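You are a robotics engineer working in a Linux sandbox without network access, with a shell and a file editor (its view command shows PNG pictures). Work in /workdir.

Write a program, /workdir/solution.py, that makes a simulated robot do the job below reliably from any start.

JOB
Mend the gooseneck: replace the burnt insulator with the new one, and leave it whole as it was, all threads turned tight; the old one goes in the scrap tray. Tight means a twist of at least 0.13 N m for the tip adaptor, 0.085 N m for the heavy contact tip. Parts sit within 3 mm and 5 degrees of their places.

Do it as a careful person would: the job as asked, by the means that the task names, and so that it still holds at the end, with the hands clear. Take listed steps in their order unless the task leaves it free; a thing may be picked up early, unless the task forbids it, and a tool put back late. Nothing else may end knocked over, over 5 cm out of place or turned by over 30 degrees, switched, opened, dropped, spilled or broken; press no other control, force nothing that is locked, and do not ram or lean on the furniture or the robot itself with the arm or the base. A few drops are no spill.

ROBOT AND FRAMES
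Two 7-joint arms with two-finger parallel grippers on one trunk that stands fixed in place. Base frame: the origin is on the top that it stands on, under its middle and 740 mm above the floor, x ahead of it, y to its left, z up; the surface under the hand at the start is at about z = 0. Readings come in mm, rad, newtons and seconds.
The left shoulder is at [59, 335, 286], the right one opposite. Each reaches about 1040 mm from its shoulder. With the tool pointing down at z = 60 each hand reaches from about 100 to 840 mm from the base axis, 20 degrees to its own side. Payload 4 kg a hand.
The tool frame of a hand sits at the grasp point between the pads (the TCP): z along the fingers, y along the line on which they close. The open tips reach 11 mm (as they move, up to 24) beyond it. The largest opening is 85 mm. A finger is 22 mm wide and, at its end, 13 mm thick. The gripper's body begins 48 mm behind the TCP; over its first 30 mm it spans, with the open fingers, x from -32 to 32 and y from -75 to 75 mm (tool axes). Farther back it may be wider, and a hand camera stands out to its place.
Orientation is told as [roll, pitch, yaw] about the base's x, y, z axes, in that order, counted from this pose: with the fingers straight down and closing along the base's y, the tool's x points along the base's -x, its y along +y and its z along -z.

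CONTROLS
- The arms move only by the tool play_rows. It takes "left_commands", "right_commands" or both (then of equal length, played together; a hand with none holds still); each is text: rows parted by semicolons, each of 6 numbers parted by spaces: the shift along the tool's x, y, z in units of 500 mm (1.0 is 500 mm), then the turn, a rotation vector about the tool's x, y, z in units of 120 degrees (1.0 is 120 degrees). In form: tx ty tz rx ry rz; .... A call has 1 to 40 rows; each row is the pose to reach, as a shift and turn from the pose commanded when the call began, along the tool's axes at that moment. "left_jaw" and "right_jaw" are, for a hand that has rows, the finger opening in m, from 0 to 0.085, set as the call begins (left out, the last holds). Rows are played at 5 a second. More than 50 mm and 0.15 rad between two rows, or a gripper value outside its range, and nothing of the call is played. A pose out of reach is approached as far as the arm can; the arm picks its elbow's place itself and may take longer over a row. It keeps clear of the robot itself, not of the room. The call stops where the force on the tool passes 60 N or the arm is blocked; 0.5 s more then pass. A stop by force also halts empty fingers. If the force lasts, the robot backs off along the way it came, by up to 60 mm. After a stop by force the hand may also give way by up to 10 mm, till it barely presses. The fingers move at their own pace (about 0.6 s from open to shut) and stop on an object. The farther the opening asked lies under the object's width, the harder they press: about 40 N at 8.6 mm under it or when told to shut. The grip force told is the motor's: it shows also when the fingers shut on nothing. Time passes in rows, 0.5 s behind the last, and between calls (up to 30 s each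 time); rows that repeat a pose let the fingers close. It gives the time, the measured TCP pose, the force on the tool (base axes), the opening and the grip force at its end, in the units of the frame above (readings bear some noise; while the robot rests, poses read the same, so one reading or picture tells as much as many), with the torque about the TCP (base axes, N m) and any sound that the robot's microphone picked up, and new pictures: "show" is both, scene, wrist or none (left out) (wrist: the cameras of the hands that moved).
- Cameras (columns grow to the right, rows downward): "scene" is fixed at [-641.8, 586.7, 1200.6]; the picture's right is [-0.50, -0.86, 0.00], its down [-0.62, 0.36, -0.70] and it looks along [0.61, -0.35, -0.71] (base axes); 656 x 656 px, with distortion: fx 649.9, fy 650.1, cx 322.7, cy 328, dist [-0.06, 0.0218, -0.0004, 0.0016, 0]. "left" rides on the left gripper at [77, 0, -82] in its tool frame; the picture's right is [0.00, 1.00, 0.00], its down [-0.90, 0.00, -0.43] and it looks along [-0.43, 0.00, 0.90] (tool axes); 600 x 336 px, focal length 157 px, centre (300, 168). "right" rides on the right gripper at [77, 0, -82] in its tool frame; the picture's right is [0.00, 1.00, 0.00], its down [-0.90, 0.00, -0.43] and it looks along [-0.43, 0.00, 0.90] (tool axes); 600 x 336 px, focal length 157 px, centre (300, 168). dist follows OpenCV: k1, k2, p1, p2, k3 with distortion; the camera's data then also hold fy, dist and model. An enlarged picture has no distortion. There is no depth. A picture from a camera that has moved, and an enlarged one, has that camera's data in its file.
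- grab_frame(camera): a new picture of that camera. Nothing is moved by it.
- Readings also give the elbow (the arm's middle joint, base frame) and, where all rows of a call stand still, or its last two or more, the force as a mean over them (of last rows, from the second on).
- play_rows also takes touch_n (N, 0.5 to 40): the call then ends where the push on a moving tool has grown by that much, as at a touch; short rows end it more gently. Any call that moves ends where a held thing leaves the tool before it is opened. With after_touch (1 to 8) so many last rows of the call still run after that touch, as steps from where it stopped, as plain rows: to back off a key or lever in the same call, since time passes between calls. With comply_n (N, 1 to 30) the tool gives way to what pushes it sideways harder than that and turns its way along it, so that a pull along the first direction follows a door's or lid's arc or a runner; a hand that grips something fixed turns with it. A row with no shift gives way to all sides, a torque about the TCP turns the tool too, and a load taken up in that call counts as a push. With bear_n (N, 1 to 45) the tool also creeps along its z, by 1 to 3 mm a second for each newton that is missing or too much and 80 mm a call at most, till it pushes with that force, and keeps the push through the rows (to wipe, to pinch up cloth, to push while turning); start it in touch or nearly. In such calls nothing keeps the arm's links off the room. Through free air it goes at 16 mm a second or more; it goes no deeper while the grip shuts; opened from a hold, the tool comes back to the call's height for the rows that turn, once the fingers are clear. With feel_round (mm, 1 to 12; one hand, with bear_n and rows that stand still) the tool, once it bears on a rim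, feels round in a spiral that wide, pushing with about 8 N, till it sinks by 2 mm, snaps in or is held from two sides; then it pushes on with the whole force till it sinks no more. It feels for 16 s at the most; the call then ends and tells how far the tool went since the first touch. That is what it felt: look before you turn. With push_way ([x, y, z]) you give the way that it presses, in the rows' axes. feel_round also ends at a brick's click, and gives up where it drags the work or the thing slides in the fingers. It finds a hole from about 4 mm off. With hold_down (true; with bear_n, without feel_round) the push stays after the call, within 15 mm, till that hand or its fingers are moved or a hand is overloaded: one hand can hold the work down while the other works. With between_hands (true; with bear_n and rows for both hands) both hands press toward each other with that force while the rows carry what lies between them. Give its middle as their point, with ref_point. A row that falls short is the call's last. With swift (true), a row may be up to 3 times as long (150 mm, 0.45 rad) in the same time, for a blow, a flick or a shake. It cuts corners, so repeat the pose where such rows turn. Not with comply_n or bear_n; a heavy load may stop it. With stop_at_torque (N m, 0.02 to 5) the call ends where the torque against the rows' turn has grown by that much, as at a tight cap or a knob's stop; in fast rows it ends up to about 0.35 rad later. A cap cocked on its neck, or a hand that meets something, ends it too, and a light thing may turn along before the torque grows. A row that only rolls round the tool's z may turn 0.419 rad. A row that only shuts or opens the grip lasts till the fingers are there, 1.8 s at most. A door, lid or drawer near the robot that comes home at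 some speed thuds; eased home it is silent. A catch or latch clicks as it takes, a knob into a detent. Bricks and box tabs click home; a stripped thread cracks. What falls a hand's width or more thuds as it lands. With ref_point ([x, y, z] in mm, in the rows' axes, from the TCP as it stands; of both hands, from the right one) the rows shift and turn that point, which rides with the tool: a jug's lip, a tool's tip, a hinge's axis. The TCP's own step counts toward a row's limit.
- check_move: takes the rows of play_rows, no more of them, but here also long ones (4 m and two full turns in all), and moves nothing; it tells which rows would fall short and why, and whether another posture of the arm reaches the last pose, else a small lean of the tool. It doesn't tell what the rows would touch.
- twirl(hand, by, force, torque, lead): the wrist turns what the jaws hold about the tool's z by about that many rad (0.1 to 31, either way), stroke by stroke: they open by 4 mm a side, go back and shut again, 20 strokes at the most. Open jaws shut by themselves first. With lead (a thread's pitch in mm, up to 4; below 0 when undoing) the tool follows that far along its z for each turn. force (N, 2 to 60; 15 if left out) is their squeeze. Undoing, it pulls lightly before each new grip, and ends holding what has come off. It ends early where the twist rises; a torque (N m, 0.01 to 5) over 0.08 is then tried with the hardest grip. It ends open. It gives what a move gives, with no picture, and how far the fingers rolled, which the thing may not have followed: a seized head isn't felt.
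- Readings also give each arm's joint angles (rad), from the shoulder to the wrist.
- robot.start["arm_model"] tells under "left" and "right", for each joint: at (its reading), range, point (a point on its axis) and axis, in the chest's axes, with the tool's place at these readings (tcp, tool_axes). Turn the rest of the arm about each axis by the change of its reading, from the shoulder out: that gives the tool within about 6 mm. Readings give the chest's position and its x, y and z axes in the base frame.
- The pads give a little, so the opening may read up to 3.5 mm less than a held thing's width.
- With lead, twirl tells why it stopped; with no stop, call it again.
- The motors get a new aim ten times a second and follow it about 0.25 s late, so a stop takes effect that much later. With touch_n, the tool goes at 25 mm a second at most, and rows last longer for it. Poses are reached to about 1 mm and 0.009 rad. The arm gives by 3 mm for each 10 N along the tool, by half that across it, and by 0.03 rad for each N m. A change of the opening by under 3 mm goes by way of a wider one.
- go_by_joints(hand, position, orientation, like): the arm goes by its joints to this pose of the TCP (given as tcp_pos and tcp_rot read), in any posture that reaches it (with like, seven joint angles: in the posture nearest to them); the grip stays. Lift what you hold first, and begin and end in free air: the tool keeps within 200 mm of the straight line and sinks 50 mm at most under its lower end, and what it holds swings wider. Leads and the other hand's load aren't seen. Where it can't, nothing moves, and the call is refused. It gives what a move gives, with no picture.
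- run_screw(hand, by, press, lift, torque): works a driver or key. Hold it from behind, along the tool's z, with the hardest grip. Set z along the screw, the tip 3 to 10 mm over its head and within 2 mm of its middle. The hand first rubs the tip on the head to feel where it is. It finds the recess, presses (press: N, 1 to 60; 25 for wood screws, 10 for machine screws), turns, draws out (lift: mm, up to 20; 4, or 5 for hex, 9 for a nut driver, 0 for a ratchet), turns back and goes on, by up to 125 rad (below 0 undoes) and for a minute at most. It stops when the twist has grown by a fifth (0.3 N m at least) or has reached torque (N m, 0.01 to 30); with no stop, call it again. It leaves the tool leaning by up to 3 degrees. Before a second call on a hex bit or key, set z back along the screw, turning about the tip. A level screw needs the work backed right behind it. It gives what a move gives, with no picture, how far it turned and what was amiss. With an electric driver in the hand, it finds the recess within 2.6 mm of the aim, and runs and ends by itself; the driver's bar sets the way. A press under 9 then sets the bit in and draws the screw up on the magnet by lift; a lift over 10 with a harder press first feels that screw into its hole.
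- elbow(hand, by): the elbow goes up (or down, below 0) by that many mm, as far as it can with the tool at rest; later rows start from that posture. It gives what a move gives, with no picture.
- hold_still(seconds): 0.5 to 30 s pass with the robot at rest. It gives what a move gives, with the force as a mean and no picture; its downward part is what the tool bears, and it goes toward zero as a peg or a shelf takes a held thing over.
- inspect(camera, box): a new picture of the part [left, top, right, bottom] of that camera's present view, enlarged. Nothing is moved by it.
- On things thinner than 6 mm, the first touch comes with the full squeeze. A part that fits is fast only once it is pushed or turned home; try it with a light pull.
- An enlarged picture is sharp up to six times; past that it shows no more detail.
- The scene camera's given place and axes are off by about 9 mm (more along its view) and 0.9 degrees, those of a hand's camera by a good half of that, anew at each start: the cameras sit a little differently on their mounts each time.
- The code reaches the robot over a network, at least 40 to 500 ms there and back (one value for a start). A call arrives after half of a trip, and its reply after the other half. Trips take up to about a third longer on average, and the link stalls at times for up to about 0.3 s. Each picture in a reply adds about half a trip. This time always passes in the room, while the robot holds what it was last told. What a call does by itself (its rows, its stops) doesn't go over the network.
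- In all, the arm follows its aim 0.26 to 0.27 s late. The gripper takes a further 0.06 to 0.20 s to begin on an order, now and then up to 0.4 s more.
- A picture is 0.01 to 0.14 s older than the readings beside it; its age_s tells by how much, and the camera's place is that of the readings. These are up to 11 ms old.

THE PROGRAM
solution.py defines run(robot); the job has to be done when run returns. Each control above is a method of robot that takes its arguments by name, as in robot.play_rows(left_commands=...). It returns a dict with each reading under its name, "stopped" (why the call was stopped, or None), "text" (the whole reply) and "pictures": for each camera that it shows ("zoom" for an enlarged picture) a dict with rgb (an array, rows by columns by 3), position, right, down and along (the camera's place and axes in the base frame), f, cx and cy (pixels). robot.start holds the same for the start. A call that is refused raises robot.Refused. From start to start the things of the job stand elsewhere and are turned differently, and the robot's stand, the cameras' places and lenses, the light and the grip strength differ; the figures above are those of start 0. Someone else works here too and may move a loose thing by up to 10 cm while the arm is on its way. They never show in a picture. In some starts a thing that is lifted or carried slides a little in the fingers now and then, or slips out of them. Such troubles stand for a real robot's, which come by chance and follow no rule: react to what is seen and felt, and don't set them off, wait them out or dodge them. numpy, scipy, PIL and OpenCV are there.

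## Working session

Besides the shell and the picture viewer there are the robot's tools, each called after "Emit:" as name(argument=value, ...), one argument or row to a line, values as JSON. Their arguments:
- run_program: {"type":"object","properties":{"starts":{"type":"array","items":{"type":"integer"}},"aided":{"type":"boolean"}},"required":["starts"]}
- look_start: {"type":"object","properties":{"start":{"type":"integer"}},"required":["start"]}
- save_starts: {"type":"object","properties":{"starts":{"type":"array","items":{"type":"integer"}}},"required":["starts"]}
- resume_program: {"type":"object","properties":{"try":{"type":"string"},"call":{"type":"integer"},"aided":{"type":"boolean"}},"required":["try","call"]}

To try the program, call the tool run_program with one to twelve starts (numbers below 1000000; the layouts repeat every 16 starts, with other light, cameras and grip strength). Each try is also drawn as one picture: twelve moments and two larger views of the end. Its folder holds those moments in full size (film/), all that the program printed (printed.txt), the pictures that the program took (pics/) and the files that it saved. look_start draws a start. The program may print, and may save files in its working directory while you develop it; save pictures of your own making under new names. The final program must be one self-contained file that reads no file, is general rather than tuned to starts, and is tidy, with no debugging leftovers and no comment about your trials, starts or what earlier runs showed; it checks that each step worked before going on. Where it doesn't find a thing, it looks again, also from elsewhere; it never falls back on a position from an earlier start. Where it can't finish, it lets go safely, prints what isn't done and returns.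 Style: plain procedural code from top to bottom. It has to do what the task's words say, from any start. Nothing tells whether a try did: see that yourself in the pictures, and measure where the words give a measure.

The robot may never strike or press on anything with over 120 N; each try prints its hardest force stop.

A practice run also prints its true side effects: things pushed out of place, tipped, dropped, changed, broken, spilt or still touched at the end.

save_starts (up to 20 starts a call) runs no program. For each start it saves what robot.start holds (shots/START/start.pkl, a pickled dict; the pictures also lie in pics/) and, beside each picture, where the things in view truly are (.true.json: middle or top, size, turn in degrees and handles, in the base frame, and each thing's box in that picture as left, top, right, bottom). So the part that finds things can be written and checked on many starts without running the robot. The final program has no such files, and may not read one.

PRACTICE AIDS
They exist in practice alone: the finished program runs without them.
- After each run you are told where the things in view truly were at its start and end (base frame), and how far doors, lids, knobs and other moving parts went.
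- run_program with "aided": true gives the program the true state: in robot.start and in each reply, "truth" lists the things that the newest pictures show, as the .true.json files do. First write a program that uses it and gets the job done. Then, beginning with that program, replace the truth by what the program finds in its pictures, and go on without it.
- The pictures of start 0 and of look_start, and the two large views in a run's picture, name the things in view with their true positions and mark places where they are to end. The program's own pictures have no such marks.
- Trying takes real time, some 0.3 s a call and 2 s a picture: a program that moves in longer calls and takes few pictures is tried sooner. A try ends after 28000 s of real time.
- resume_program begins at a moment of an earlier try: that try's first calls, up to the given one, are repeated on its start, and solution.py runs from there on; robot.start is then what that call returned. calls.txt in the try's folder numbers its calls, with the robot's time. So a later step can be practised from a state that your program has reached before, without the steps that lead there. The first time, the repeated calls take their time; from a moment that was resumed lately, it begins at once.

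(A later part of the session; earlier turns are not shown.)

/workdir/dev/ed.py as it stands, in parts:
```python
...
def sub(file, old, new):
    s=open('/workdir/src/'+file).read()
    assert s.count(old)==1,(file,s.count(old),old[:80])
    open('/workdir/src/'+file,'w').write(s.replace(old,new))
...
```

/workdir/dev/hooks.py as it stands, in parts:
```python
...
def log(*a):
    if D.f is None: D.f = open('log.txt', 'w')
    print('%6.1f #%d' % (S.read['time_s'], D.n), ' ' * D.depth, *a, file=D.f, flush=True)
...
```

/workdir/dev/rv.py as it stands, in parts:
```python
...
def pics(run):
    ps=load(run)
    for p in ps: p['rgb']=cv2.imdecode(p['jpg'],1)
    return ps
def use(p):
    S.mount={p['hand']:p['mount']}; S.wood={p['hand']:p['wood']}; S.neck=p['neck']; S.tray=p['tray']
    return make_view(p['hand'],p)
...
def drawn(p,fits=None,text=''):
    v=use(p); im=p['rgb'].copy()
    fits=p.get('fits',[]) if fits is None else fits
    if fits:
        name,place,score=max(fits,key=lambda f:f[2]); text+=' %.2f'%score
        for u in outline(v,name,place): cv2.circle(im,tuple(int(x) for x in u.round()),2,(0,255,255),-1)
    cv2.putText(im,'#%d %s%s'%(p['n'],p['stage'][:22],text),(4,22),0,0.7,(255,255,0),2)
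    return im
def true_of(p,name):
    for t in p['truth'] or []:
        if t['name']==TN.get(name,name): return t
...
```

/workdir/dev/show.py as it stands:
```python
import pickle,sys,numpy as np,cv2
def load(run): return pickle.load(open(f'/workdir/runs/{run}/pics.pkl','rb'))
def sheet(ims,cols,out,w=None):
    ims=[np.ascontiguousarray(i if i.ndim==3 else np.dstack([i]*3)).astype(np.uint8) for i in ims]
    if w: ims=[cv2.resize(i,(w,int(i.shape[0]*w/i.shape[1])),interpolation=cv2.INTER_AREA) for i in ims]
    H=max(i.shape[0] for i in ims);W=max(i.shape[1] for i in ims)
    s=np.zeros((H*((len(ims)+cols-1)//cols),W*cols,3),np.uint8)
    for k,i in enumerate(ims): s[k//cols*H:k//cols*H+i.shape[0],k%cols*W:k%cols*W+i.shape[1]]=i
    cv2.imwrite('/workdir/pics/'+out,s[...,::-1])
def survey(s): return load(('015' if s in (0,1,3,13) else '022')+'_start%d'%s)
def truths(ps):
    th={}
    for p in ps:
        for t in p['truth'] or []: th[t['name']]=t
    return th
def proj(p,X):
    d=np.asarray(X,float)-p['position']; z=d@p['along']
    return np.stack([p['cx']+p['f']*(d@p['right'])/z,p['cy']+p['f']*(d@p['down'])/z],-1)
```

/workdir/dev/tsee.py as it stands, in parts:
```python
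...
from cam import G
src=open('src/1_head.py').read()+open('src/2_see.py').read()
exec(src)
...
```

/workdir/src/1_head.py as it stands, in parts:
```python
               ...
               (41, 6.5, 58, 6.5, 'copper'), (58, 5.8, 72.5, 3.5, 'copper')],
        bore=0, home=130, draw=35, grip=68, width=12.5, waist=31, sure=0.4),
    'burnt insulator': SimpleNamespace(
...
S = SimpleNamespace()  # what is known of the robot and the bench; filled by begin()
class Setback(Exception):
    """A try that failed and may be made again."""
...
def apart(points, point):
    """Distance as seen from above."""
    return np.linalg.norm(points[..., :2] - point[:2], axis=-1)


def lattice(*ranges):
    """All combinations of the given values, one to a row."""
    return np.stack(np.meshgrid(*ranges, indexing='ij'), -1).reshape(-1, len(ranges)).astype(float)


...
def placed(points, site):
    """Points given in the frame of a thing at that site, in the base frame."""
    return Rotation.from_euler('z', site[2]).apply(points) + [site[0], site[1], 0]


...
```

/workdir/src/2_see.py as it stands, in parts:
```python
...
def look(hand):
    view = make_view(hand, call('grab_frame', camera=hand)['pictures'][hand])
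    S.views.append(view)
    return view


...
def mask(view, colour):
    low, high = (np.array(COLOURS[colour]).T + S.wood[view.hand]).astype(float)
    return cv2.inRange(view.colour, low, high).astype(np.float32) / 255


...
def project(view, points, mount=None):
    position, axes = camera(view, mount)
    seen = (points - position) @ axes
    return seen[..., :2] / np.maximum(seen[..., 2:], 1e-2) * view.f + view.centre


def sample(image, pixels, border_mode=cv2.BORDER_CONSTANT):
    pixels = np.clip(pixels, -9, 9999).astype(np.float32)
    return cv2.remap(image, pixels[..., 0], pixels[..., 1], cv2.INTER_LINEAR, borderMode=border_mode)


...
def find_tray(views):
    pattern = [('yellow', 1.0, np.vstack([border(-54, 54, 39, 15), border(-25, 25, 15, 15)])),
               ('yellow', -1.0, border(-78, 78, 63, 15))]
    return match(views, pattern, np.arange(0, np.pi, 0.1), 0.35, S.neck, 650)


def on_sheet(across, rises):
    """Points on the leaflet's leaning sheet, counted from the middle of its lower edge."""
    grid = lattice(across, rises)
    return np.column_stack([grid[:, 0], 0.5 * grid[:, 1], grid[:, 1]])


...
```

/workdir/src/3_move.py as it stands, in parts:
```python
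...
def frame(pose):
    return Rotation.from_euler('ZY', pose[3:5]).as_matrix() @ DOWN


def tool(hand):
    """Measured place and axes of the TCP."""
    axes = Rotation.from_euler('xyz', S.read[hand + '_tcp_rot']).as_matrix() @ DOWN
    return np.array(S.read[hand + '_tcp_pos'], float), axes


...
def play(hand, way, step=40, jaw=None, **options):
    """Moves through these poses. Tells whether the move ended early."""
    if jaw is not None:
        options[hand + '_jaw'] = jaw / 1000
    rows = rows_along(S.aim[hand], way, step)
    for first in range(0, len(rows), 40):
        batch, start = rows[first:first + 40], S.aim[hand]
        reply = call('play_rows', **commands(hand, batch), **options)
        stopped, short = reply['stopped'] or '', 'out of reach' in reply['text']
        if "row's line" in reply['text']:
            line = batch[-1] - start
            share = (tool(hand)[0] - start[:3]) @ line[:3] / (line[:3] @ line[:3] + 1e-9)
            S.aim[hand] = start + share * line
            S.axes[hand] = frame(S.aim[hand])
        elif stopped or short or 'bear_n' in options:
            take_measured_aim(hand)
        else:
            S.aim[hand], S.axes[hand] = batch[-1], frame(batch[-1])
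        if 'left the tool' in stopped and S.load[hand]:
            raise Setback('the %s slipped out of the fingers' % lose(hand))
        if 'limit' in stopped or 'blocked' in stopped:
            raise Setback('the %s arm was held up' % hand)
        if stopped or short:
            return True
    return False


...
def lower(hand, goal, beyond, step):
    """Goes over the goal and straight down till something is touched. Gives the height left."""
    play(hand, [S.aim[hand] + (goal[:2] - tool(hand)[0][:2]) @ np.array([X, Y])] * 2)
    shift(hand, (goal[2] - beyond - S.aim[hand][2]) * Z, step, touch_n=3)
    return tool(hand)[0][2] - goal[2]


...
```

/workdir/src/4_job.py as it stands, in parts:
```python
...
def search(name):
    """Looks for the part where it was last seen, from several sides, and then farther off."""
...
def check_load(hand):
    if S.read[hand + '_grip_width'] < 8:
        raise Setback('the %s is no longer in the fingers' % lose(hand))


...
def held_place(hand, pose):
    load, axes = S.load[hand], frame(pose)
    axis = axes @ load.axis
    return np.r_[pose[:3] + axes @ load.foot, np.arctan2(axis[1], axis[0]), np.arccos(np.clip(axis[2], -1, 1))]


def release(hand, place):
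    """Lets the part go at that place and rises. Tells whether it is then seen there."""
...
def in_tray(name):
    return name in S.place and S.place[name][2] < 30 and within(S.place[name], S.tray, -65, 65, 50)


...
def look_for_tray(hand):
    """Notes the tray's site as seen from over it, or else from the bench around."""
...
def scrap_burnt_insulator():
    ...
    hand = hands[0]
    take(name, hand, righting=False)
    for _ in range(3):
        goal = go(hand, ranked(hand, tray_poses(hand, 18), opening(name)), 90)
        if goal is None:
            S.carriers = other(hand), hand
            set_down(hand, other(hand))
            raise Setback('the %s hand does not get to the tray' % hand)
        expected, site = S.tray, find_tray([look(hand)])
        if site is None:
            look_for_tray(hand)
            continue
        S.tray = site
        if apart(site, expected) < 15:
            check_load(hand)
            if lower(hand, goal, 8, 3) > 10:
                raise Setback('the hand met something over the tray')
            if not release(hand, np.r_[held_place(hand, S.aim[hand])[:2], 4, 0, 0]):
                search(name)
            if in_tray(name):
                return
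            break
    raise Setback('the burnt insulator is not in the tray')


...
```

```bash
cd /workdir; for r in 5 7; do echo == $r; awk '/put_on head/{p=1} p' runs/026_start$r/log.txt | grep -v "\. check" | awk '/go left/{n++} n>=2' | head -n 44 | cut -c1-150; done
```

```text
== 5
 297.6 #175   = go left [8] 35 -> [ 202.96 -284.21  203.01    3.56    0.  ]
 298.6 #176    . l [ 203.8 -284.9  238.4] [-0.    0.   -2.73] F [1.2, -0.6, -0.5] Mz -0.01 w 12.0 e9  
 302.3 #177    . l [ 204.2 -284.4  207.5] [-0.    0.   -2.73] F [-0.3, 0.4, -0.4] Mz 0.02 w 12.0 e8 {'touch_n': 3} ['TOUCH']
 302.3 #177   = lower left [ 202.96 -284.21  203.01    3.56    0.  ] 3 2.5 -> 4.5
 320.0 #178   . l [ 203.6 -284.7  201.5] [ 0.   -0.01 -2.72] F [-1.4, -0.3, 6.9] Mz 0.01 w 12.0 e6 {'feel_round': 4, 'bear_n': 10} ['the left tool wen
 320.0 #178   > release left [ 202.51 -284.41  134.5     0.      0.  ]
 321.8 #179    . l [ 202.6 -284.4  195.8] [-0.01 -0.   -2.72] F [0.3, 0.6, -0.3] Mz 0.01 w 36.8 e6 {'left_jaw': 0.0364} 
 323.4 #180    . l [ 203.1 -284.9  251.5] [-0.01 -0.   -2.72] F [0.8, 0.8, 0.1] Mz 0.0 w 36.8 e7  
 323.4 #181    = refine _ head _ [1] 1.0 -> 0.61 mid [ 202.51 -284.41  185.5 ] [0. 0.] T([203.0, -285.0, 186.0] tilt 0 yaw -36.0 @181)
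 323.4 #181  > screw_in_head
 325.3 #183    . l [ 202.1 -284.5  250.8] [-0.    0.   -2.72] F [0.6, -0.1, -0.3] Mz 0.0 w 36.8 e9 {'left_jaw': 0.0364} 
 325.3 #183   = go left [3] 55 36.4 -> [ 202.51 -284.41  201.      3.56    0.  ]
 325.3 #184   = refine _ head _ [1] 1.0 -> 0.59 mid [ 202.51 -284.41  185.5 ] [0. 0.] T([203.0, -285.0, 186.0] tilt 0 yaw -36.0 @184)
 326.6 #185    . l [ 202.  -284.5  250.8] [-0.    0.   -2.72] F [0.0, -0.4, 0.0] Mz -0.01 w 36.8 e9  
 330.0 #186    . l [ 203.5 -284.   195.2] [-0.    0.   -2.72] F [-0.4, -0.3, 0.0] Mz 0.02 w 36.8 e8 {'touch_n': 3} 
 330.0 #186   = lower left [ 202.51 -284.41  201.      3.56    0.  ] 0 4 -> -5.8
 331.2 #187   . l [ 203.5 -284.   195.4] [-0.    0.   -2.72] F [0.4, 0.0, 0.2] Mz -0.01 w 25.5 e8 {'left_jaw': 0.026} 
 332.5 #188   . l [ 203.8 -284.6  195.4] [ 0.    0.01 -2.72] F [0.8, -2.3, -0.2] Mz -0.02 w 18.5 e7 {'left_jaw': 0.0} 
 332.5 #188   SETBACK the contact tip is not between the fingers
 332.5 #188  > back_off
 333.5 #189   . l [ 202.3 -283.6  195.8] [ 0.    0.01 -2.72] F [0.8, -0.1, -0.1] Mz 0.0 w 46.5 e9 {'left_jaw': np.float64(0.046)} 
 335.0 #190   . l [ 202.7 -283.8  253.9] [-0.    0.01 -2.72] F [-0.1, -0.8, -0.2] Mz -0.02 w 46.5 e9  
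 335.0 #190  > screw_in_head
 336.8 #192    . l [ 201.5 -284.   250.8] [ 0.    0.01 -2.72] F [0.3, 1.2, 0.9] Mz -0.02 w 36.4 e5 {'left_jaw': 0.0364} 
 336.8 #192   = go left [3] 55 36.4 -> [ 202.51 -284.41  201.      3.56    0.  ]
 336.8 #193   = refine _ head _ [1] 1.0 -> 0.60 mid [ 202.51 -284.41  185.75] [0. 0.] T([203.0, -285.0, 186.0] tilt 0 yaw -36.0 @193)
 338.1 #194    . l [ 203.5 -283.5  250.6] [ 0.    0.01 -2.72] F [-0.3, 1.6, 0.9] Mz 0.02 w 36.4 e7  
 341.7 #195    . l [ 202.6 -284.7  195.4] [-0.    0.01 -2.72] F [0.2, 0.5, 0.7] Mz 0.05 w 36.4 e9 {'touch_n': 3} 
 341.7 #195   = lower left [ 202.51 -284.41  201.25    3.56    0.  ] 0 4 -> -5.8
 342.9 #196   . l [ 202.6 -284.7  195.8] [ 0.    0.01 -2.72] F [-0.9, 0.7, -0.1] Mz 0.03 w 26.3 e9 {'left_jaw': 0.026} 
 344.2 #197   . l [ 202.5 -285.   199.5] [ 0.    0.   -2.72] F [-0.3, 0.8, 5.3] Mz 0.01 w 11.9 e8 {'left_jaw': 0.0} 
 348.6 #198   . l [ 203.2 -284.8  198.8] [-0.   -0.    0.92] F [-0.4, -0.4, 4.2] Mz 0.04 w 11.9 e-55 {'stop_at_torque': 0.1} 
 354.5 #199   . l [ 202.4 -284.4  195.8] [-0.    0.   -2.22] F [-0.1, 0.1, -0.2] Mz 0.01 w 25.7 e21 {'left_jaw': 0.026} 
 355.7 #200   . l [ 203.1 -284.8  195.2] [-0.    0.   -2.23] F [0.5, -3.4, 0.1] Mz 0.02 w 18.9 e22 {'left_jaw': 0.0} 
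 355.7 #200   SETBACK the contact tip is not between the fingers
 355.7 #200  > back_off
 356.9 #201   . l [ 203.  -283.5  195.4] [-0.    0.   -2.23] F [0.3, -0.5, -0.3] Mz 0.02 w 46.3 e21 {'left_jaw': np.float64(0.046)} 
 358.4 #202   . l [ 202.  -283.   256.3] [-0.    0.   -2.22] F [0.0, -0.6, -0.5] Mz 0.01 w 46.3 e19  
 358.4 #202  > screw_in_head
 360.2 #204    . l [ 201.  -283.5  252.1] [-0.    0.   -2.23] F [-0.3, -0.7, 0.1] Mz 0.01 w 36.1 e19 {'left_jaw': 0.0364} 
 360.2 #204   = go left [3] 55 36.4 -> [ 202.51 -284.41  201.25    4.06    0.  ]
 360.2 #205   = refine _ head _ [1] 1.0 -> 0.60 mid [ 202.51 -284.41  185.  ] [0. 0.] T([203.0, -285.0, 185.0] tilt 0 yaw 172.0 @205)
 361.5 #206    . l [ 203.4 -284.1  251.4] [-0.    0.   -2.22] F [1.1, 0.0, 0.6] Mz 0.0 w 36.1 e16  
 364.9 #207    . l [ 203.4 -284.6  195.2] [-0.    0.   -2.23] F [0.2, 0.0, 0.5] Mz 0.0 w 36.1 e23 {'touch_n': 3} 
== 7
 306.6 #177   = go left [8] 35 -> [ 202.17 -284.66  200.1     1.46   -0.  ]
 307.6 #178    . l [ 202.4 -285.9  228.9] [ 0.   -0.01  1.46] F [-0.6, -0.4, -0.8] Mz 0.01 w 11.8 e-11  
 310.8 #179    . l [ 202.7 -285.4  203.8] [ 0.   -0.01  1.46] F [-0.1, 0.1, -1.5] Mz 0.01 w 11.8 e-7 {'touch_n': 3} ['TOUCH']
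 310.8 #179   = lower left [ 202.17 -284.66  200.1     1.46   -0.  ] 3 2.5 -> 3.7
 328.1 #180   . l [ 203.  -284.3  198.9] [0.   0.01 1.45] F [0.0, 4.9, 9.4] Mz -0.03 w 11.8 e-15 {'feel_round': 4, 'bear_n': 10} ['the left tool went 
 328.1 #180   > release left [ 202.23 -284.13  134.5     0.      0.  ]
 329.9 #181    . l [ 202.9 -284.2  198.9] [0.   0.01 1.45] F [0.2, 0.8, -0.6] Mz 0.0 w 36.5 e-15 {'left_jaw': 0.0364} 
 331.5 #182    . l [ 203.6 -284.   246.9] [0.   0.   1.45] F [0.6, 0.6, 0.8] Mz -0.02 w 36.5 e-15  
 331.5 #183    = refine _ head _ [1] 1.0 -> 0.61 mid [ 202.23 -284.13  185.75] [0. 0.] T([203.0, -285.0, 186.0] tilt 0 yaw 143.0 @183)
 331.5 #183  > screw_in_head
 333.2 #185    . l [ 202.7 -284.   248.8] [ 0.   -0.01  1.46] F [-1.8, -0.5, 0.0] Mz 0.02 w 36.5 e-9 {'left_jaw': 0.0364} 
 333.2 #185   = go left [3] 55 36.4 -> [ 202.23 -284.13  201.25    1.45    0.  ]
 333.2 #186   = refine _ head _ [1] 1.0 -> 0.62 mid [ 202.23 -284.13  185.5 ] [0. 0.] T([203.0, -285.0, 186.0] tilt 0 yaw 143.0 @186)
 334.4 #187    . l [ 202.7 -283.9  248.8] [ 0.   -0.01  1.46] F [1.1, 0.3, -1.7] Mz 0.0 w 36.5 e-9  
 337.8 #188    . l [ 202.7 -283.9  193.3] [ 0.   -0.01  1.46] F [0.1, 0.2, -0.1] Mz 0.0 w 36.5 e-12 {'touch_n': 3} 
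 337.8 #188   = lower left [ 202.23 -284.13  201.      1.45    0.  ] 0 4 -> -7.7
 343.6 #189   . l [ 201.9 -283.9  193.6] [-0.    0.01 -1.69] F [0.2, 0.3, -0.1] Mz -0.02 w 25.8 e63 {'left_jaw': 0.026} 
 344.8 #190   . l [ 203.1 -283.9  194.4] [-0.    0.01 -1.69] F [2.5, -0.4, 0.4] Mz 0.03 w 18.8 e64 {'left_jaw': 0.0} 
 344.8 #190   SETBACK the contact tip is not between the fingers
 344.8 #190  > back_off
 346.0 #191   . l [ 202.2 -284.   194.8] [-0.    0.01 -1.69] F [0.0, -0.1, -0.3] Mz -0.01 w 46.4 e63 {'left_jaw': np.float64(0.046)} 
 347.4 #192   . l [ 202.7 -283.6  253.5] [ 0.    0.01 -1.68] F [-0.9, 0.5, -0.5] Mz 0.01 w 46.4 e50  
 347.4 #192  > screw_in_head
 350.4 #194    . l [ 203.1 -284.2  249.6] [-0.01  0.   -2.73] F [-0.1, -0.2, -0.4] Mz -0.01 w 36.3 e34 {'left_jaw': 0.0364} 
 350.4 #194   = go left [3] 55 36.4 -> [ 202.23 -284.13  201.      3.54    0.  ]
 350.4 #195   = refine _ head _ [1] 1.0 -> 0.54 mid [ 202.23 -284.13  185.5 ] [0. 0.] T([203.0, -285.0, 186.0] tilt 0 yaw 143.0 @195)
 351.7 #196    . l [ 201.9 -284.4  249.6] [-0.01  0.   -2.73] F [-0.4, -0.6, 0.6] Mz 0.0 w 36.3 e36  
 355.1 #197    . l [ 201.6 -283.6  193.5] [-0.01  0.   -2.73] F [0.4, -0.4, -0.3] Mz -0.01 w 36.3 e42 {'touch_n': 3} 
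 355.1 #197   = lower left [ 202.23 -284.13  201.      3.54    0.  ] 0 4 -> -7.5
 357.9 #198   . l [ 201.6 -283.3  194.6] [ 0.    0.01 -1.69] F [-1.2, 0.8, -1.0] Mz 0.02 w 25.6 e64 {'left_jaw': 0.026} 
 358.9 #199   . l [ 203.1 -283.7  195.3] [ 0.    0.01 -1.68] F [2.6, -1.2, 0.5] Mz 0.02 w 18.9 e64 {'left_jaw': 0.0} 
 358.9 #199   SETBACK the contact tip is not between the fingers
 358.9 #199  > back_off
 360.1 #200   . l [ 201.9 -283.6  194.1] [-0.01  0.   -1.68] F [-0.2, -0.8, 0.9] Mz -0.02 w 46.4 e63 {'left_jaw': np.float64(0.046)} 
 361.5 #201   . l [ 201.4 -283.8  253.2] [-0.01  0.   -1.68] F [1.1, 0.5, -0.4] Mz 0.0 w 46.4 e56  
 361.5 #201  > screw_in_head
 364.6 #203    . l [ 202.9 -284.2  249.7] [-0.01  0.   -2.73] F [0.7, -0.4, 0.2] Mz 0.02 w 36.3 e38 {'left_jaw': 0.0364} 
 364.6 #203   = go left [3] 55 36.4 -> [ 202.23 -284.13  201.      3.54    0.  ]
 364.6 #204   = refine _ head _ [1] 1.0 -> 0.56 mid [ 202.23 -284.13  185.5 ] [0. 0.] T([203.0, -285.0, 186.0] tilt 0 yaw 143.0 @204)
 365.8 #205    . l [ 201.9 -284.5  249.4] [-0.01  0.   -2.73] F [0.2, -0.5, -0.5] Mz -0.02 w 36.3 e40  
 369.2 #206    . l [ 201.8 -283.5  193.5] [-0.01  0.   -2.73] F [-0.4, 0.6, 0.1] Mz 0.03 w 36.3 e44 {'touch_n': 3} 
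 369.2 #206   = lower left [ 202.23 -284.13  201.      3.54    0.  ] 0 4 -> -7.5
 372.0 #207   . l [ 201.5 -283.7  194. ] [ 0.    0.01 -1.68] F [0.6, -0.2, 0.5] Mz 0.02 w 25.6 e69 {'left_jaw': 0.026} 
 373.0 #208   . l [ 203.2 -283.8  194.8] [ 0.01  0.   -1.68] F [1.3, -0.4, 0.7] Mz 0.02 w 19.1 e70 {'left_jaw': 0.0} 
```

```bash
cd /workdir && dev/lg 026_start0 | awk '/> scrap/{p=1} /put_on new/{p=0} p' | cut -c1-150; grep -B12 -A3 SETBACK runs/026_start10/log.txt | cut -c1-260; grep wrist_limit runs/026_start10/log.txt
```

```text
 222.2 #135  > scrap_burnt_insulator
 222.2 #135   > grab burnt insulator right False
 226.1 #138    = go right [13] 55 39.0 -> [ 41.63 154.38 151.5    5.81   0.  ]
 226.1 #139    = refine _ burnt insulator _ [1] 1.0 -> 0.97 mid [ 41.63 154.38 132.5 ] [0. 0.] T([42.0, 155.0, 133.0] tilt 0 yaw -90.0 @139)
 231.5 #142    = lower right [ 41.63 154.38 151.5    5.81   0.  ] 0 4 -> -0.5
 240.0 #146   = go right [12] 90 -> [  95.16 -184.83   28.86    6.3     0.6 ]
 240.0 #147   = find_tray [1] -> [  55. -185.    2.] T([82.0, -179.0, 13.0] tilt 0 yaw -124.0 @147)
 242.4 #149   = go right [11] 90 -> [  63.55 -179.5    28.86    6.86    0.6 ]
 242.4 #150   = find_tray [1] -> [  35.  -205.     2.4] T([82.0, -179.0, 13.0] tilt 0 yaw -124.0 @150)
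 244.5 #152   = go right [5] 90 -> [  42.54 -198.18   28.86    7.02    0.6 ]
 244.5 #153   = find_tray [1] -> None T([82.0, -179.0, 13.0] tilt 0 yaw -124.0 @153)
 244.5 #153   > look_for_tray right
 250.9 #155    = go right [17] -> [  9.01 -75.05 260.     4.92   0.  ]
 250.9 #156    = find_tray [1] -> [  85. -170.    1.] T([82.0, -179.0, 13.0] tilt 0 yaw -124.0 @156)
 250.9 #156   SETBACK the burnt insulator is not in the tray
 250.9 #156  > back_off
 252.4 #157   > set_down right right
 258.4 #160    = go right [6] 35 -> [164.87 -39.65  26.3    5.07   0.  ]
 263.3 #162    = lower right [164.87 -39.65  26.3    5.07   0.  ] 4 2.5 -> -0.1
 263.3 #162    > release right [165. -40.   0.   0.   0.]
 266.1 #165     = refine _ burnt insulator _ [2] 1.0 -> 0.92 mid [163.75 -41.     8.  ] [0. 0.] T([164.0, -41.0, 8.0] tilt 0 yaw -149.0 @165)
 266.1 #165     = refine _ burnt insulator _ [3] 1.0 -> 0.66 mid [165.   -39.75  10.5 ] [0.79 1.57] T([164.0, -41.0, 8.0] tilt 0 yaw -149.0 @165)
 266.1 #165  > scrap_burnt_insulator
 266.1 #165   > grab burnt insulator right False
 269.3 #168    = go right [48] 55 39.0 -> [163.75 -41.    26.5    5.08   0.  ]
 269.3 #169    = refine _ burnt insulator _ [2] 1.0 -> 0.92 mid [163.75 -41.25   8.  ] [0. 0.] T([164.0, -41.0, 8.0] tilt 0 yaw -149.0 @169)
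 269.3 #169    = refine _ burnt insulator _ [3] 1.0 -> 0.78 mid [163.25 -39.75  10.5 ] [1.94 1.57] T([164.0, -41.0, 8.0] tilt 0 yaw -149.0 @169)
 274.8 #172    = lower right [163.75 -41.25  26.5    5.08   0.  ] 0 4 -> -0.2
 280.3 #176   = go right [13] 90 -> [  87.53 -165.32   31.2     4.22   -0.3 ]
 280.3 #177   = find_tray [1] -> [  85. -185.    1.] T([82.0, -179.0, 13.0] tilt 0 yaw -124.0 @177)
 282.7 #179   = go right [12] 90 -> [  86.64 -174.97   28.86    4.55   -0.6 ]
 282.7 #180   = find_tray [1] -> [  80. -185.    1.] T([82.0, -179.0, 13.0] tilt 0 yaw -124.0 @180)
 290.9 #182   = lower right [  86.64 -174.97   28.86    4.55   -0.6 ] 8 3 -> 1.7
 290.9 #182   > release right [  84.3  -191.25    4.      0.      0.  ]
 293.7 #185    = refine _ burnt insulator _ [2] 1.0 -> 0.94 mid [  84.05 -191.75   12.  ] [0. 0.] T([85.0, -191.0, 12.0] tilt 0 yaw -177.0 @185)
 293.7 #185    = refine _ burnt insulator _ [3] 1.0 -> 0.79 mid [  84.3 -187.5   14.5] [2.74 1.57] T([85.0, -191.0, 12.0] tilt 0 yaw -177.0 @185)
 258.0 #188    . check right hand would fall short: row 5, 6, 7, 8, 9, 10, 11, 12, 13, 14, 15, 16, 17, 18, 19 (row 5: the arm would meet the other arm; short by 18.0 mm and 0.157 rad; another posture of the arm reaches the 
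 258.0 #189    . check right hand would fall short: row 12, 13, 14, 15, 16, 17, 18, 19, 20, 21, 22, 23, 24, 25, 26 (row 12: the arm would meet the robot's body; short by 7.0 mm and 0.052 rad; another posture of the arm reac
 258.0 #190    . check right hand would fall short: row 13, 14, 15, 16, 17, 18, 19, 20, 21, 22, 23, 24, 25, 26, 27 (row 13: the arm would meet the robot's body; short by 10.0 mm and 0.087 rad; another posture of the arm rea
 258.0 #191    . check right hand would fall short: row 4, 5, 6, 7, 8, 9, 10, 11, 12, 13, 14, 15, 16, 17, 18, 19, 20, 21 (row 4: the arm would meet the robot's body; short by 7.0 mm and 0.07 rad; another posture of the arm 
 258.0 #192    . check right hand would fall short: row 5, 6, 7, 8, 9, 10, 11, 12, 13, 14, 15, 16, 17, 18, 19, 20, 21, 22 (row 5: the arm would meet the other arm; short by 11.0 mm and 0.122 rad; another posture of the arm 
 258.0 #193    . check right hand would fall short: row 14, 15, 16, 17, 18, 19, 20, 21, 22, 23, 24, 25, 26, 27 (row 14: the arm would meet the robot's body; short by 14.0 mm and 0.122 rad; another posture of the arm reaches
 258.0 #194    . check right hand would fall short: row 14, 15, 16, 17, 18, 19, 20, 21, 22, 23, 24, 25, 26, 27, 28 (row 14: the arm would meet the robot's body; short by 5.0 mm and 0.052 rad; another posture of the arm reac
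 258.0 #195    . check right hand would fall short: row 4, 5, 6, 7, 8, 9, 10, 11, 12, 13, 14, 15, 16, 17, 18, 19, 20, 21, 22, 23 (row 4: the arm would meet the robot's body; short by 3.0 mm and 0.035 rad; another posture of
 258.0 #196    . check right hand would fall short: row 5, 6, 7, 8, 9, 10, 11, 12, 13, 14, 15, 16, 17, 18, 19, 20, 21, 22, 23, 24 (row 5: the arm would meet the other arm; short by 7.0 mm and 0.087 rad; another posture of t
 258.0 #197    . check right hand would fall short: row 15, 16, 17, 18, 19, 20, 21, 22, 23, 24, 25, 26, 27, 28, 29, 30, 31, 32 (row 15: the arm would meet the robot's body; short by 12.0 mm and 0.122 rad; another posture of
 258.0 #198    . check right hand would fall short: row 15, 16, 17, 18, 19, 20, 21, 22, 23, 24, 25, 26, 27, 28, 29, 30, 31, 32, 33 (row 15: the arm would meet the robot's body; short by 6.0 mm and 0.07 rad; another posture 
 258.0 #198   = go right [9] 35 -> None
 258.0 #198   SETBACK the hand does not get over the gooseneck
 258.0 #198  > back_off
 261.8 #199   . r [ 29.2 157.3  95.2] [ 0.   -0.   -1.15] F [-0.1, 0.5, -0.6] Mz -0.01 w 20.7 e9  
 261.8 #199   > set_down right right
  52.7 #44   = wrist_limit right -1 -> 20.0
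  52.7 #47   = wrist_limit right 1 -> 257.0
```

```bash
cd /workdir && cat > /tmp/v4.py <<'E'
__name__='x'
exec(open('/workdir/dev/rv.py').read())
ims=[]
for run in '026_start0 026_start1 026_start5 026_start6 026_start7 026_start8 026_start9 026_start10 025_start3 025_start4 025_start14'.split():
    for p in pics(run):
        if p['f']<160 and p['load'] and p['load']['name']=='burnt insulator' and p['aim'][2]<200:
            v=use(p); t=true_of(p,'scrap tray'); 
            out=[]
            for d in ((0,0),(40,0),(-40,0),(0,40),(0,-40)):
                site=np.r_[np.array(t['centre'][:2])+d,np.radians(t['yaw'])]
                floor = placed(lattice(np.linspace(-45, 45, 7), np.linspace(-30, 30, 5), [4]), site)
                px=project(v,floor[None])
                out.append('%.2f/%.2f'%(sample(mask(v,'yellow'),px).mean(),sample(mask(v,'wood'),px).mean()))
            print(run,p['n'],p['aim'][3:],*out, (p['tray'][:2]-t['centre'][:2]))
            ims.append(drawn(p))
sheet(ims[:12],4,'v.png',w=400)
E
python3 /tmp/v4.py
```

```text
026_start0 147 [6.3 0.6] 0.59/0.05 0.23/0.12 0.70/0.20 0.65/0.15 0.55/0.17 [ 3. -6.]
026_start0 150 [6.86 0.6 ] 0.49/0.00 0.41/0.08 0.45/0.21 0.31/0.08 0.54/0.17 [-27.  -6.]
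026_start0 153 [7.02 0.6 ] 0.52/0.00 0.32/0.05 0.37/0.11 0.53/0.08 0.43/0.16 [-47. -26.]
026_start0 177 [ 4.22 -0.3 ] 1.00/0.00 0.69/0.28 0.78/0.20 0.82/0.17 1.00/0.00 [3. 9.]
026_start0 180 [ 4.55 -0.6 ] 1.00/0.00 0.86/0.13 0.80/0.20 0.73/0.18 1.00/0.00 [ 3. -6.]
026_start1 205 [ 2.71 -0.3 ] 1.00/0.00 0.57/0.40 0.90/0.04 0.92/0.05 0.71/0.29 [3. 0.]
026_start5 145 [ 4.59 -0.6 ] 1.00/0.00 0.83/0.17 0.86/0.14 0.60/0.40 1.00/0.00 [-3.  0.]
026_start6 206 [ 2.76 -0.3 ] 1.00/0.00 0.60/0.40 0.98/0.00 0.86/0.14 0.81/0.17 [-1.  2.]
026_start7 145 [1.37 0.3 ] 0.89/0.04 0.68/0.16 0.86/0.14 0.42/0.09 0.60/0.40 [5. 2.]
026_start8 165 [ 2.85 -0.3 ] 1.00/0.00 0.60/0.40 1.00/0.00 0.86/0.14 0.84/0.14 [-1.  1.]
026_start9 146 [ 2.15 -0.3 ] 1.00/0.00 0.74/0.21 1.00/0.00 1.00/0.00 0.75/0.22 [-1. -2.]
026_start10 146 [5.21 0.  ] 1.00/0.00 0.83/0.08 0.77/0.20 0.61/0.31 0.87/0.01 [-2. -5.]
025_start3 147 [6.19 0.  ] 1.00/0.00 0.74/0.00 0.68/0.24 0.62/0.31 0.86/0.14 [ 2. -4.]
025_start4 149 [ 4.82 -0.6 ] 1.00/0.00 0.80/0.20 0.78/0.12 0.71/0.14 0.97/0.00 [-2.  2.]
025_start14 144 [ 4.19 -0.3 ] 1.00/0.00 0.62/0.23 0.92/0.00 0.80/0.17 0.79/0.00 [ 2. -4.]
```

View /workdir/pics/v.png

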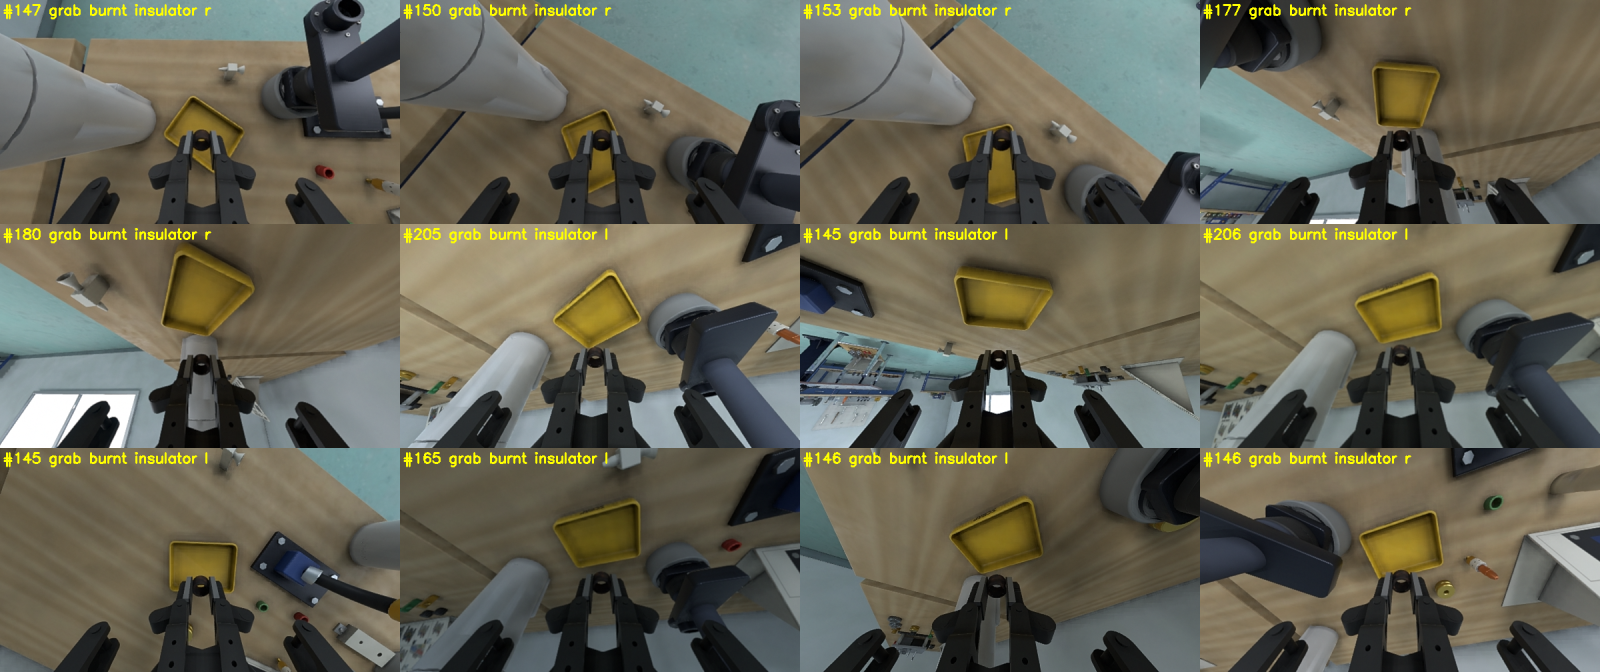

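```bash
cd /workdir && python3 - <<'E'
exec(open('dev/ed.py').read())
sub('3_move.py',"""            S.aim[hand], S.axes[hand] = batch[-1], frame(batch[-1])
""","""            S.aim[hand], S.axes[hand] = batch[-1], frame(batch[-1])
            sag = tool(hand)[0][2] - batch[-1][2]
            settled = len(batch) > 1 and np.allclose(*batch[-2:]) and abs(reply[hand + '_force'][2]) < 3
            if settled and abs(sag) > 2.5:  # a push leaves the commanded pose deeper than it reads
                S.aim[hand] = batch[-1] + sag * Z
""")
sub('1_head.py',"draw=35, grip=68,","draw=35, grip=69.5,")
sub('2_see.py','''def on_sheet(''','''def tray_is_there(view):
    """Whether the view shows the tray's floor, and no wood, where the tray is taken to be."""
    floor = placed(lattice(np.linspace(-45, 45, 7), np.linspace(-30, 30, 5), [4]), S.tray)
    yellow, wood = (sample(mask(view, colour), project(view, floor[None])).mean() for colour in ('yellow', 'wood'))
    return yellow > 0.4 and wood < 0.1


def on_sheet(''')
sub('4_job.py',"""        expected, site = S.tray, find_tray([look(hand)])
        if site is None:
            look_for_tray(hand)
            continue
        S.tray = site
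        if apart(site, expected) < 15:
            check_load(hand)
            if lower(hand, goal, 8, 3) > 10:
                raise Setback('the hand met something over the tray')
            if not release(hand, np.r_[held_place(hand, S.aim[hand])[:2], 4, 0, 0]):
                search(name)
            if in_tray(name):
                return
            break
    raise Setback('the burnt insulator is not in the tray')
""","""        if tray_is_there(look(hand)):
            break
        look_for_tray(hand)
    else:
        raise Setback('the scrap tray is not where it seems to be')
    check_load(hand)
    if lower(hand, goal, 8, 3) > 10:
        S.tray = None
        raise Setback('the hand met something over the tray')
    if not release(hand, np.r_[held_place(hand, S.aim[hand])[:2], 4, 0, 0]):
        search(name)
    if not in_tray(name):
        raise Setback('the burnt insulator is not in the tray')
""")
E
./mk.sh dev; python3 - <<'E'
import re,glob,collections
st=collections.defaultdict(list)
for f in glob.glob('/workdir/runs/02[56]_*/log.txt'):
    L=[l for l in open(f) if '= refine' in l]
    best={}
    for l in L:
        m=re.search(r'#(\d+) +=.*refine _ ([a-z ]+) (_|\[).*-> ([0-9.]+) mid \[ *(\S+) +(\S+) +([-0-9.]+) *\] .*T\(\[(\S+), (\S+), (\S+)\]',l)
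        if not m: continue
        n,name,sc=int(m[1]),m[2],float(m[4]); p=[float(m[k]) for k in (5,6,7)]; t=[float(m[k]) for k in (8,9,10)]
        if n>48 and sc>best.get(n,(0,))[0]: best[n]=(sc,name,p,t)
    for n,(sc,name,p,t) in best.items(): st[name,p[2]>100].append((sc,*[a-b for a,b in zip(p,t)]))
import numpy as np
for k,v in sorted(st.items()):
    v=np.array(v); e=np.hypot(v[:,1],v[:,2]); print(k,len(v),'score',np.percentile(v[:,0],[0,10,50]).round(2),'xy',np.percentile(e,[50,90,100]).round(1),'dz',np.percentile(v[:,3],[0,50,100]).round(1))
E
```

```text
('burnt insulator', False) 14 score [0.84 0.91 0.95] xy [1.  1.3 1.8] dz [0. 0. 0.]
('burnt insulator', True) 12 score [0.83 0.86 0.95] xy [0.7 0.9 1.2] dz [-1.  -0.5 -0.2]
('guard', False) 21 score [0.85 0.87 0.91] xy [0.8 1.5 1.6] dz [0. 0. 0.]
('guard', True) 21 score [0.59 0.6  0.71] xy [0.7 1.2 1.5] dz [-1.5 -0.2  1.2]
('head', False) 23 score [0.58 0.63 0.66] xy [0.8 1.2 1.3] dz [0.5 0.5 0.5]
('head', True) 67 score [0.5  0.55 0.59] xy [0.8 1.2 1.2] dz [-2.5 -0.2  1.2]
('new insulator', False) 79 score [0.93 0.96 0.96] xy [1.1 1.5 1.8] dz [0. 0. 0.]
('new insulator', True) 11 score [0.67 0.81 0.91] xy [0.8 1.5 1.5] dz [-1.5 -0.2  0.5]
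('nozzle', False) 21 score [0.72 0.76 0.87] xy [0.9 1.1 1.5] dz [0. 0. 0.]
('nozzle', True) 21 score [0.72 0.75 0.86] xy [0.7 0.9 1.2] dz [-0.8  0.   0.8]
```

Emit:
run_program(
  starts=[5,7,11,12,13,15,2,0],
  aided=true,
)

```text
start 5: the program ran to its end; ended at 477 s after 263 calls; force stops 0; side effects: none; picture: runs/027_start5/film.png
truly, at the start (base frame, mm): insulator middle [306.0, -204.0, 8.0], turned -3.0 degrees; heavy contact tip middle [203.0, -285.0, 182.0], turned -45.0 degrees; push-on nozzle middle [203.0, -285.0, 165.0], turned -45.0 degrees; scrap top [518.0, -395.0, 4.0], turned -16.0 degrees; leaflet middle [371.0, 20.0, 133.0], turned -40.0 degrees; inlet guide middle [337.0, -547.0, 20.0], turned -47.0 degrees; scrap tray middle [518.0, -395.0, 13.0], turned -16.0 degrees; grooved drive roll middle [493.0, -221.0, 10.0], turned -51.0 degrees
truly, at the end (base frame, mm): spatter guard middle [202.0, -285.0, 178.0], turned -7.0 degrees; heavy contact tip middle [203.0, -285.0, 182.0], turned -115.0 degrees; push-on nozzle middle [203.0, -285.0, 165.0], turned -45.0 degrees; burnt insulator middle [522.0, -408.0, 12.0], turned -1.0 degrees; scrap top [518.0, -395.0, 4.0], turned -16.0 degrees; leaflet middle [371.0, 20.0, 133.0], turned -40.0 degrees
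The gooseneck is mended.

start 7: the program ran to its end; ended at 459 s after 253 calls; force stops 0; side effects: none; picture: runs/027_start7/film.png
truly, at the start (base frame, mm): insulator middle [226.0, -198.0, 8.0], turned 55.0 degrees; heavy contact tip middle [203.0, -285.0, 182.0], turned -45.0 degrees; push-on nozzle middle [203.0, -285.0, 165.0], turned -45.0 degrees; scrap top [420.0, -362.0, 4.0], turned -15.0 degrees; leaflet middle [306.0, 50.0, 133.0], turned -39.0 degrees; grooved drive roll middle [493.0, -221.0, 10.0], turned -51.0 degrees; inlet guide middle [337.0, -547.0, 20.0], turned -47.0 degrees; scrap tray middle [420.0, -362.0, 13.0], turned -15.0 degrees
truly, at the end (base frame, mm): insulator middle [203.0, -285.0, 133.0], turned 109.0 degrees; gas diffuser middle [203.0, -285.0, 162.0], turned 128.0 degrees; spatter guard middle [203.0, -284.0, 178.0], turned -45.0 degrees; tip adaptor middle [203.0, -285.0, 150.0], turned 128.0 degrees; heavy contact tip middle [203.0, -285.0, 182.0], turned 101.0 degrees; push-on nozzle middle [203.0, -285.0, 165.0], turned -45.0 degrees; burnt insulator middle [425.0, -362.0, 12.0], turned -55.0 degrees; scrap top [420.0, -362.0, 4.0], turned -15.0 degrees; leaflet middle [306.0, 50.0, 133.0], turned -39.0 degrees
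The gooseneck is mended.

start 11: the program ran to its end; ended at 349 s after 302 calls; force stops 0; side effects: none; picture: runs/027_start11/film.png
truly, at the start (base frame, mm): insulator middle [137.0, -255.0, 8.0], turned -146.0 degrees; heavy contact tip middle [203.0, -285.0, 182.0], turned -45.0 degrees; push-on nozzle middle [203.0, -285.0, 165.0], turned -45.0 degrees; scrap top [435.0, -405.0, 4.0], turned -6.0 degrees; leaflet middle [309.0, 54.0, 133.0], turned -30.0 degrees; inlet guide middle [337.0, -547.0, 20.0], turned -47.0 degrees; grooved drive roll middle [493.0, -221.0, 10.0], turned -51.0 degrees
truly, at the end (base frame, mm): insulator middle [137.0, -255.0, 8.0], turned -146.0 degrees; gas diffuser middle [322.0, -127.0, 32.0], turned -21.0 degrees; spatter guard middle [194.0, -87.0, 7.0], turned -41.0 degrees; tip adaptor middle [322.0, -127.0, 20.0], turned -21.0 degrees; heavy contact tip middle [322.0, -127.0, 52.0], turned -19.0 degrees; push-on nozzle middle [236.0, -172.0, 40.0], turned -39.0 degrees; burnt insulator middle [438.0, -414.0, 12.0], turned 10.0 degrees; scrap top [435.0, -405.0, 4.0], turned -6.0 degrees; leaflet middle [309.0, 54.0, 133.0], turned -30.0 degrees
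Setback: no hand can get at the new insulator
Setback: no hand can get at the new insulator
Setback: no hand can get at the new insulator
Setback: no hand can get at the new insulator
Setback: no hand can get at the new insulator
Setback: no hand can get at the new insulator
Setback: no hand can get at the new insulator
Not done: put on the new insulator; set in the adaptor with diffuser and tip; turn the threads tight; put on the spatter guard; push on the nozzle.

start 12: the program ran to its end; ended at 468 s after 255 calls; force stops 0; side effects: none; picture: runs/027_start12/film.png
truly, at the start (base frame, mm): insulator middle [308.0, -80.0, 8.0], turned 30.0 degrees; heavy contact tip middle [158.0, -155.0, 182.0], turned 90.0 degrees; push-on nozzle middle [158.0, -155.0, 165.0], turned 90.0 degrees; scrap top [51.0, 172.0, 4.0], turned 110.0 degrees; inlet guide middle [248.0, 125.0, 20.0], turned 88.0 degrees
truly, at the end (base frame, mm): spatter guard middle [158.0, -155.0, 178.0], turned 97.0 degrees; heavy contact tip middle [158.0, -155.0, 182.0], turned 83.0 degrees; push-on nozzle middle [158.0, -155.0, 165.0], turned 90.0 degrees; burnt insulator middle [43.0, 179.0, 12.0], turned 13.0 degrees; scrap top [51.0, 172.0, 4.0], turned 110.0 degrees; inlet guide middle [248.0, 125.0, 20.0], turned 88.0 degrees; scrap tray middle [51.0, 172.0, 13.0], turned 110.0 degrees
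The gooseneck is mended.

start 13: the program ran to its end; ended at 545 s after 282 calls; force stops 0; side effects: none; picture: runs/027_start13/film.png
truly, at the start (base frame, mm): insulator middle [241.0, -220.0, 8.0], turned 135.0 degrees; heavy contact tip middle [203.0, -285.0, 182.0], turned -45.0 degrees; push-on nozzle middle [203.0, -285.0, 165.0], turned -45.0 degrees; scrap top [424.0, -359.0, 4.0], turned -40.0 degrees; leaflet middle [251.0, 27.0, 133.0], turned -42.0 degrees; inlet guide middle [337.0, -547.0, 20.0], turned -47.0 degrees; grooved drive roll middle [493.0, -221.0, 10.0], turned -51.0 degrees; scrap tray middle [424.0, -359.0, 13.0], turned -40.0 degrees
truly, at the end (base frame, mm): insulator middle [203.0, -285.0, 133.0], turned -132.0 degrees; spatter guard middle [204.0, -285.0, 178.0], turned -43.0 degrees; heavy contact tip middle [203.0, -285.0, 182.0], turned -99.0 degrees; push-on nozzle middle [203.0, -285.0, 165.0], turned -87.0 degrees; burnt insulator middle [427.0, -356.0, 12.0], turned -10.0 degrees; scrap top [424.0, -359.0, 4.0], turned -40.0 degrees; leaflet middle [250.0, 27.0, 133.0], turned -42.0 degrees
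The gooseneck is mended.

start 15: the program ran to its end; ended at 487 s after 252 calls; force stops 0; side effects: none; picture: runs/027_start15/film.png
truly, at the start (base frame, mm): insulator middle [195.0, 49.0, 8.0], turned 13.0 degrees; push-on nozzle middle [92.0, 105.0, 165.0], turned -90.0 degrees; scrap top [100.0, -129.0, 4.0], turned 97.0 degrees; leaflet middle [290.0, 414.0, 133.0], turned -90.0 degrees; grooved drive roll middle [342.0, -55.0, 10.0], turned -96.0 degrees
truly, at the end (base frame, mm): insulator middle [92.0, 106.0, 133.0], turned -33.0 degrees; spatter guard middle [92.0, 106.0, 178.0], turned -112.0 degrees; heavy contact tip middle [92.0, 105.0, 182.0], turned -86.0 degrees; push-on nozzle middle [92.0, 105.0, 165.0], turned -30.0 degrees; scrap top [100.0, -129.0, 4.0], turned 97.0 degrees; inlet guide middle [2.0, -175.0, 20.0], turned -92.0 degrees; scrap tray middle [100.0, -129.0, 13.0], turned 97.0 degrees
The gooseneck is mended.

start 2: the program ran to its end; ended at 403 s after 304 calls; force stops 0; side effects: none; picture: runs/027_start2/film.png
truly, at the start (base frame, mm): insulator middle [258.0, -177.0, 8.0], turned -85.0 degrees; push-on nozzle middle [158.0, -155.0, 165.0], turned 90.0 degrees
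truly, at the end (base frame, mm): insulator middle [258.0, -177.0, 8.0], turned -85.0 degrees; gas diffuser middle [158.0, -155.0, 162.0], turned 90.0 degrees; spatter guard middle [157.0, -155.0, 178.0], turned 91.0 degrees; tip adaptor middle [158.0, -155.0, 150.0], turned 90.0 degrees; heavy contact tip middle [158.0, -155.0, 182.0], turned 90.0 degrees; push-on nozzle middle [248.0, -2.0, 14.0], turned -153.0 degrees; burnt insulator middle [158.0, -155.0, 133.0], turned 90.0 degrees; scrap top [47.0, 164.0, 4.0], turned 75.0 degrees; scrap tray middle [47.0, 164.0, 13.0], turned 75.0 degrees; inlet guide middle [248.0, 125.0, 20.0], turned 88.0 degrees
Setback: the nozzle slipped out of the fingers
Setback: the nozzle is not where it seems to be
Setback: the nozzle is not where it seems to be
Setback: the nozzle is not where it seems to be
Setback: the nozzle is not where it seems to be
Setback: the nozzle is not where it seems to be
Setback: the nozzle is not where it seems to be
Not done: take off the nozzle; take off the spatter guard; loosen the tip adaptor; unscrew the adaptor with diffuser and tip; put the burnt insulator in the scrap tray; put on the new insulator; set in the adaptor with diffuser and tip; turn the threads tight; put on the spatter guard; push on the nozzle.

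start 0: the program ran to its end; ended at 536 s after 280 calls; force stops 0; side effects: none; picture: runs/027_start0/film.png
truly, at the start (base frame, mm): insulator middle [153.0, 58.0, 8.0], turned -95.0 degrees; push-on nozzle middle [42.0, 155.0, 165.0], turned -90.0 degrees; scrap top [82.0, -179.0, 4.0], turned -124.0 degrees; leaflet middle [272.0, 398.0, 133.0], turned -78.0 degrees
truly, at the end (base frame, mm): spatter guard middle [42.0, 154.0, 178.0], turned 152.0 degrees; heavy contact tip middle [42.0, 155.0, 182.0], turned -89.0 degrees; push-on nozzle middle [42.0, 155.0, 165.0], turned -132.0 degrees; burnt insulator middle [83.0, -192.0, 12.0], turned -143.0 degrees; scrap top [82.0, -179.0, 4.0], turned -124.0 degrees; inlet guide middle [-48.0, -125.0, 20.0], turned -92.0 degrees; scrap tray middle [82.0, -179.0, 13.0], turned -124.0 degrees
Setback: the nozzle does not go on
The gooseneck is mended.
```

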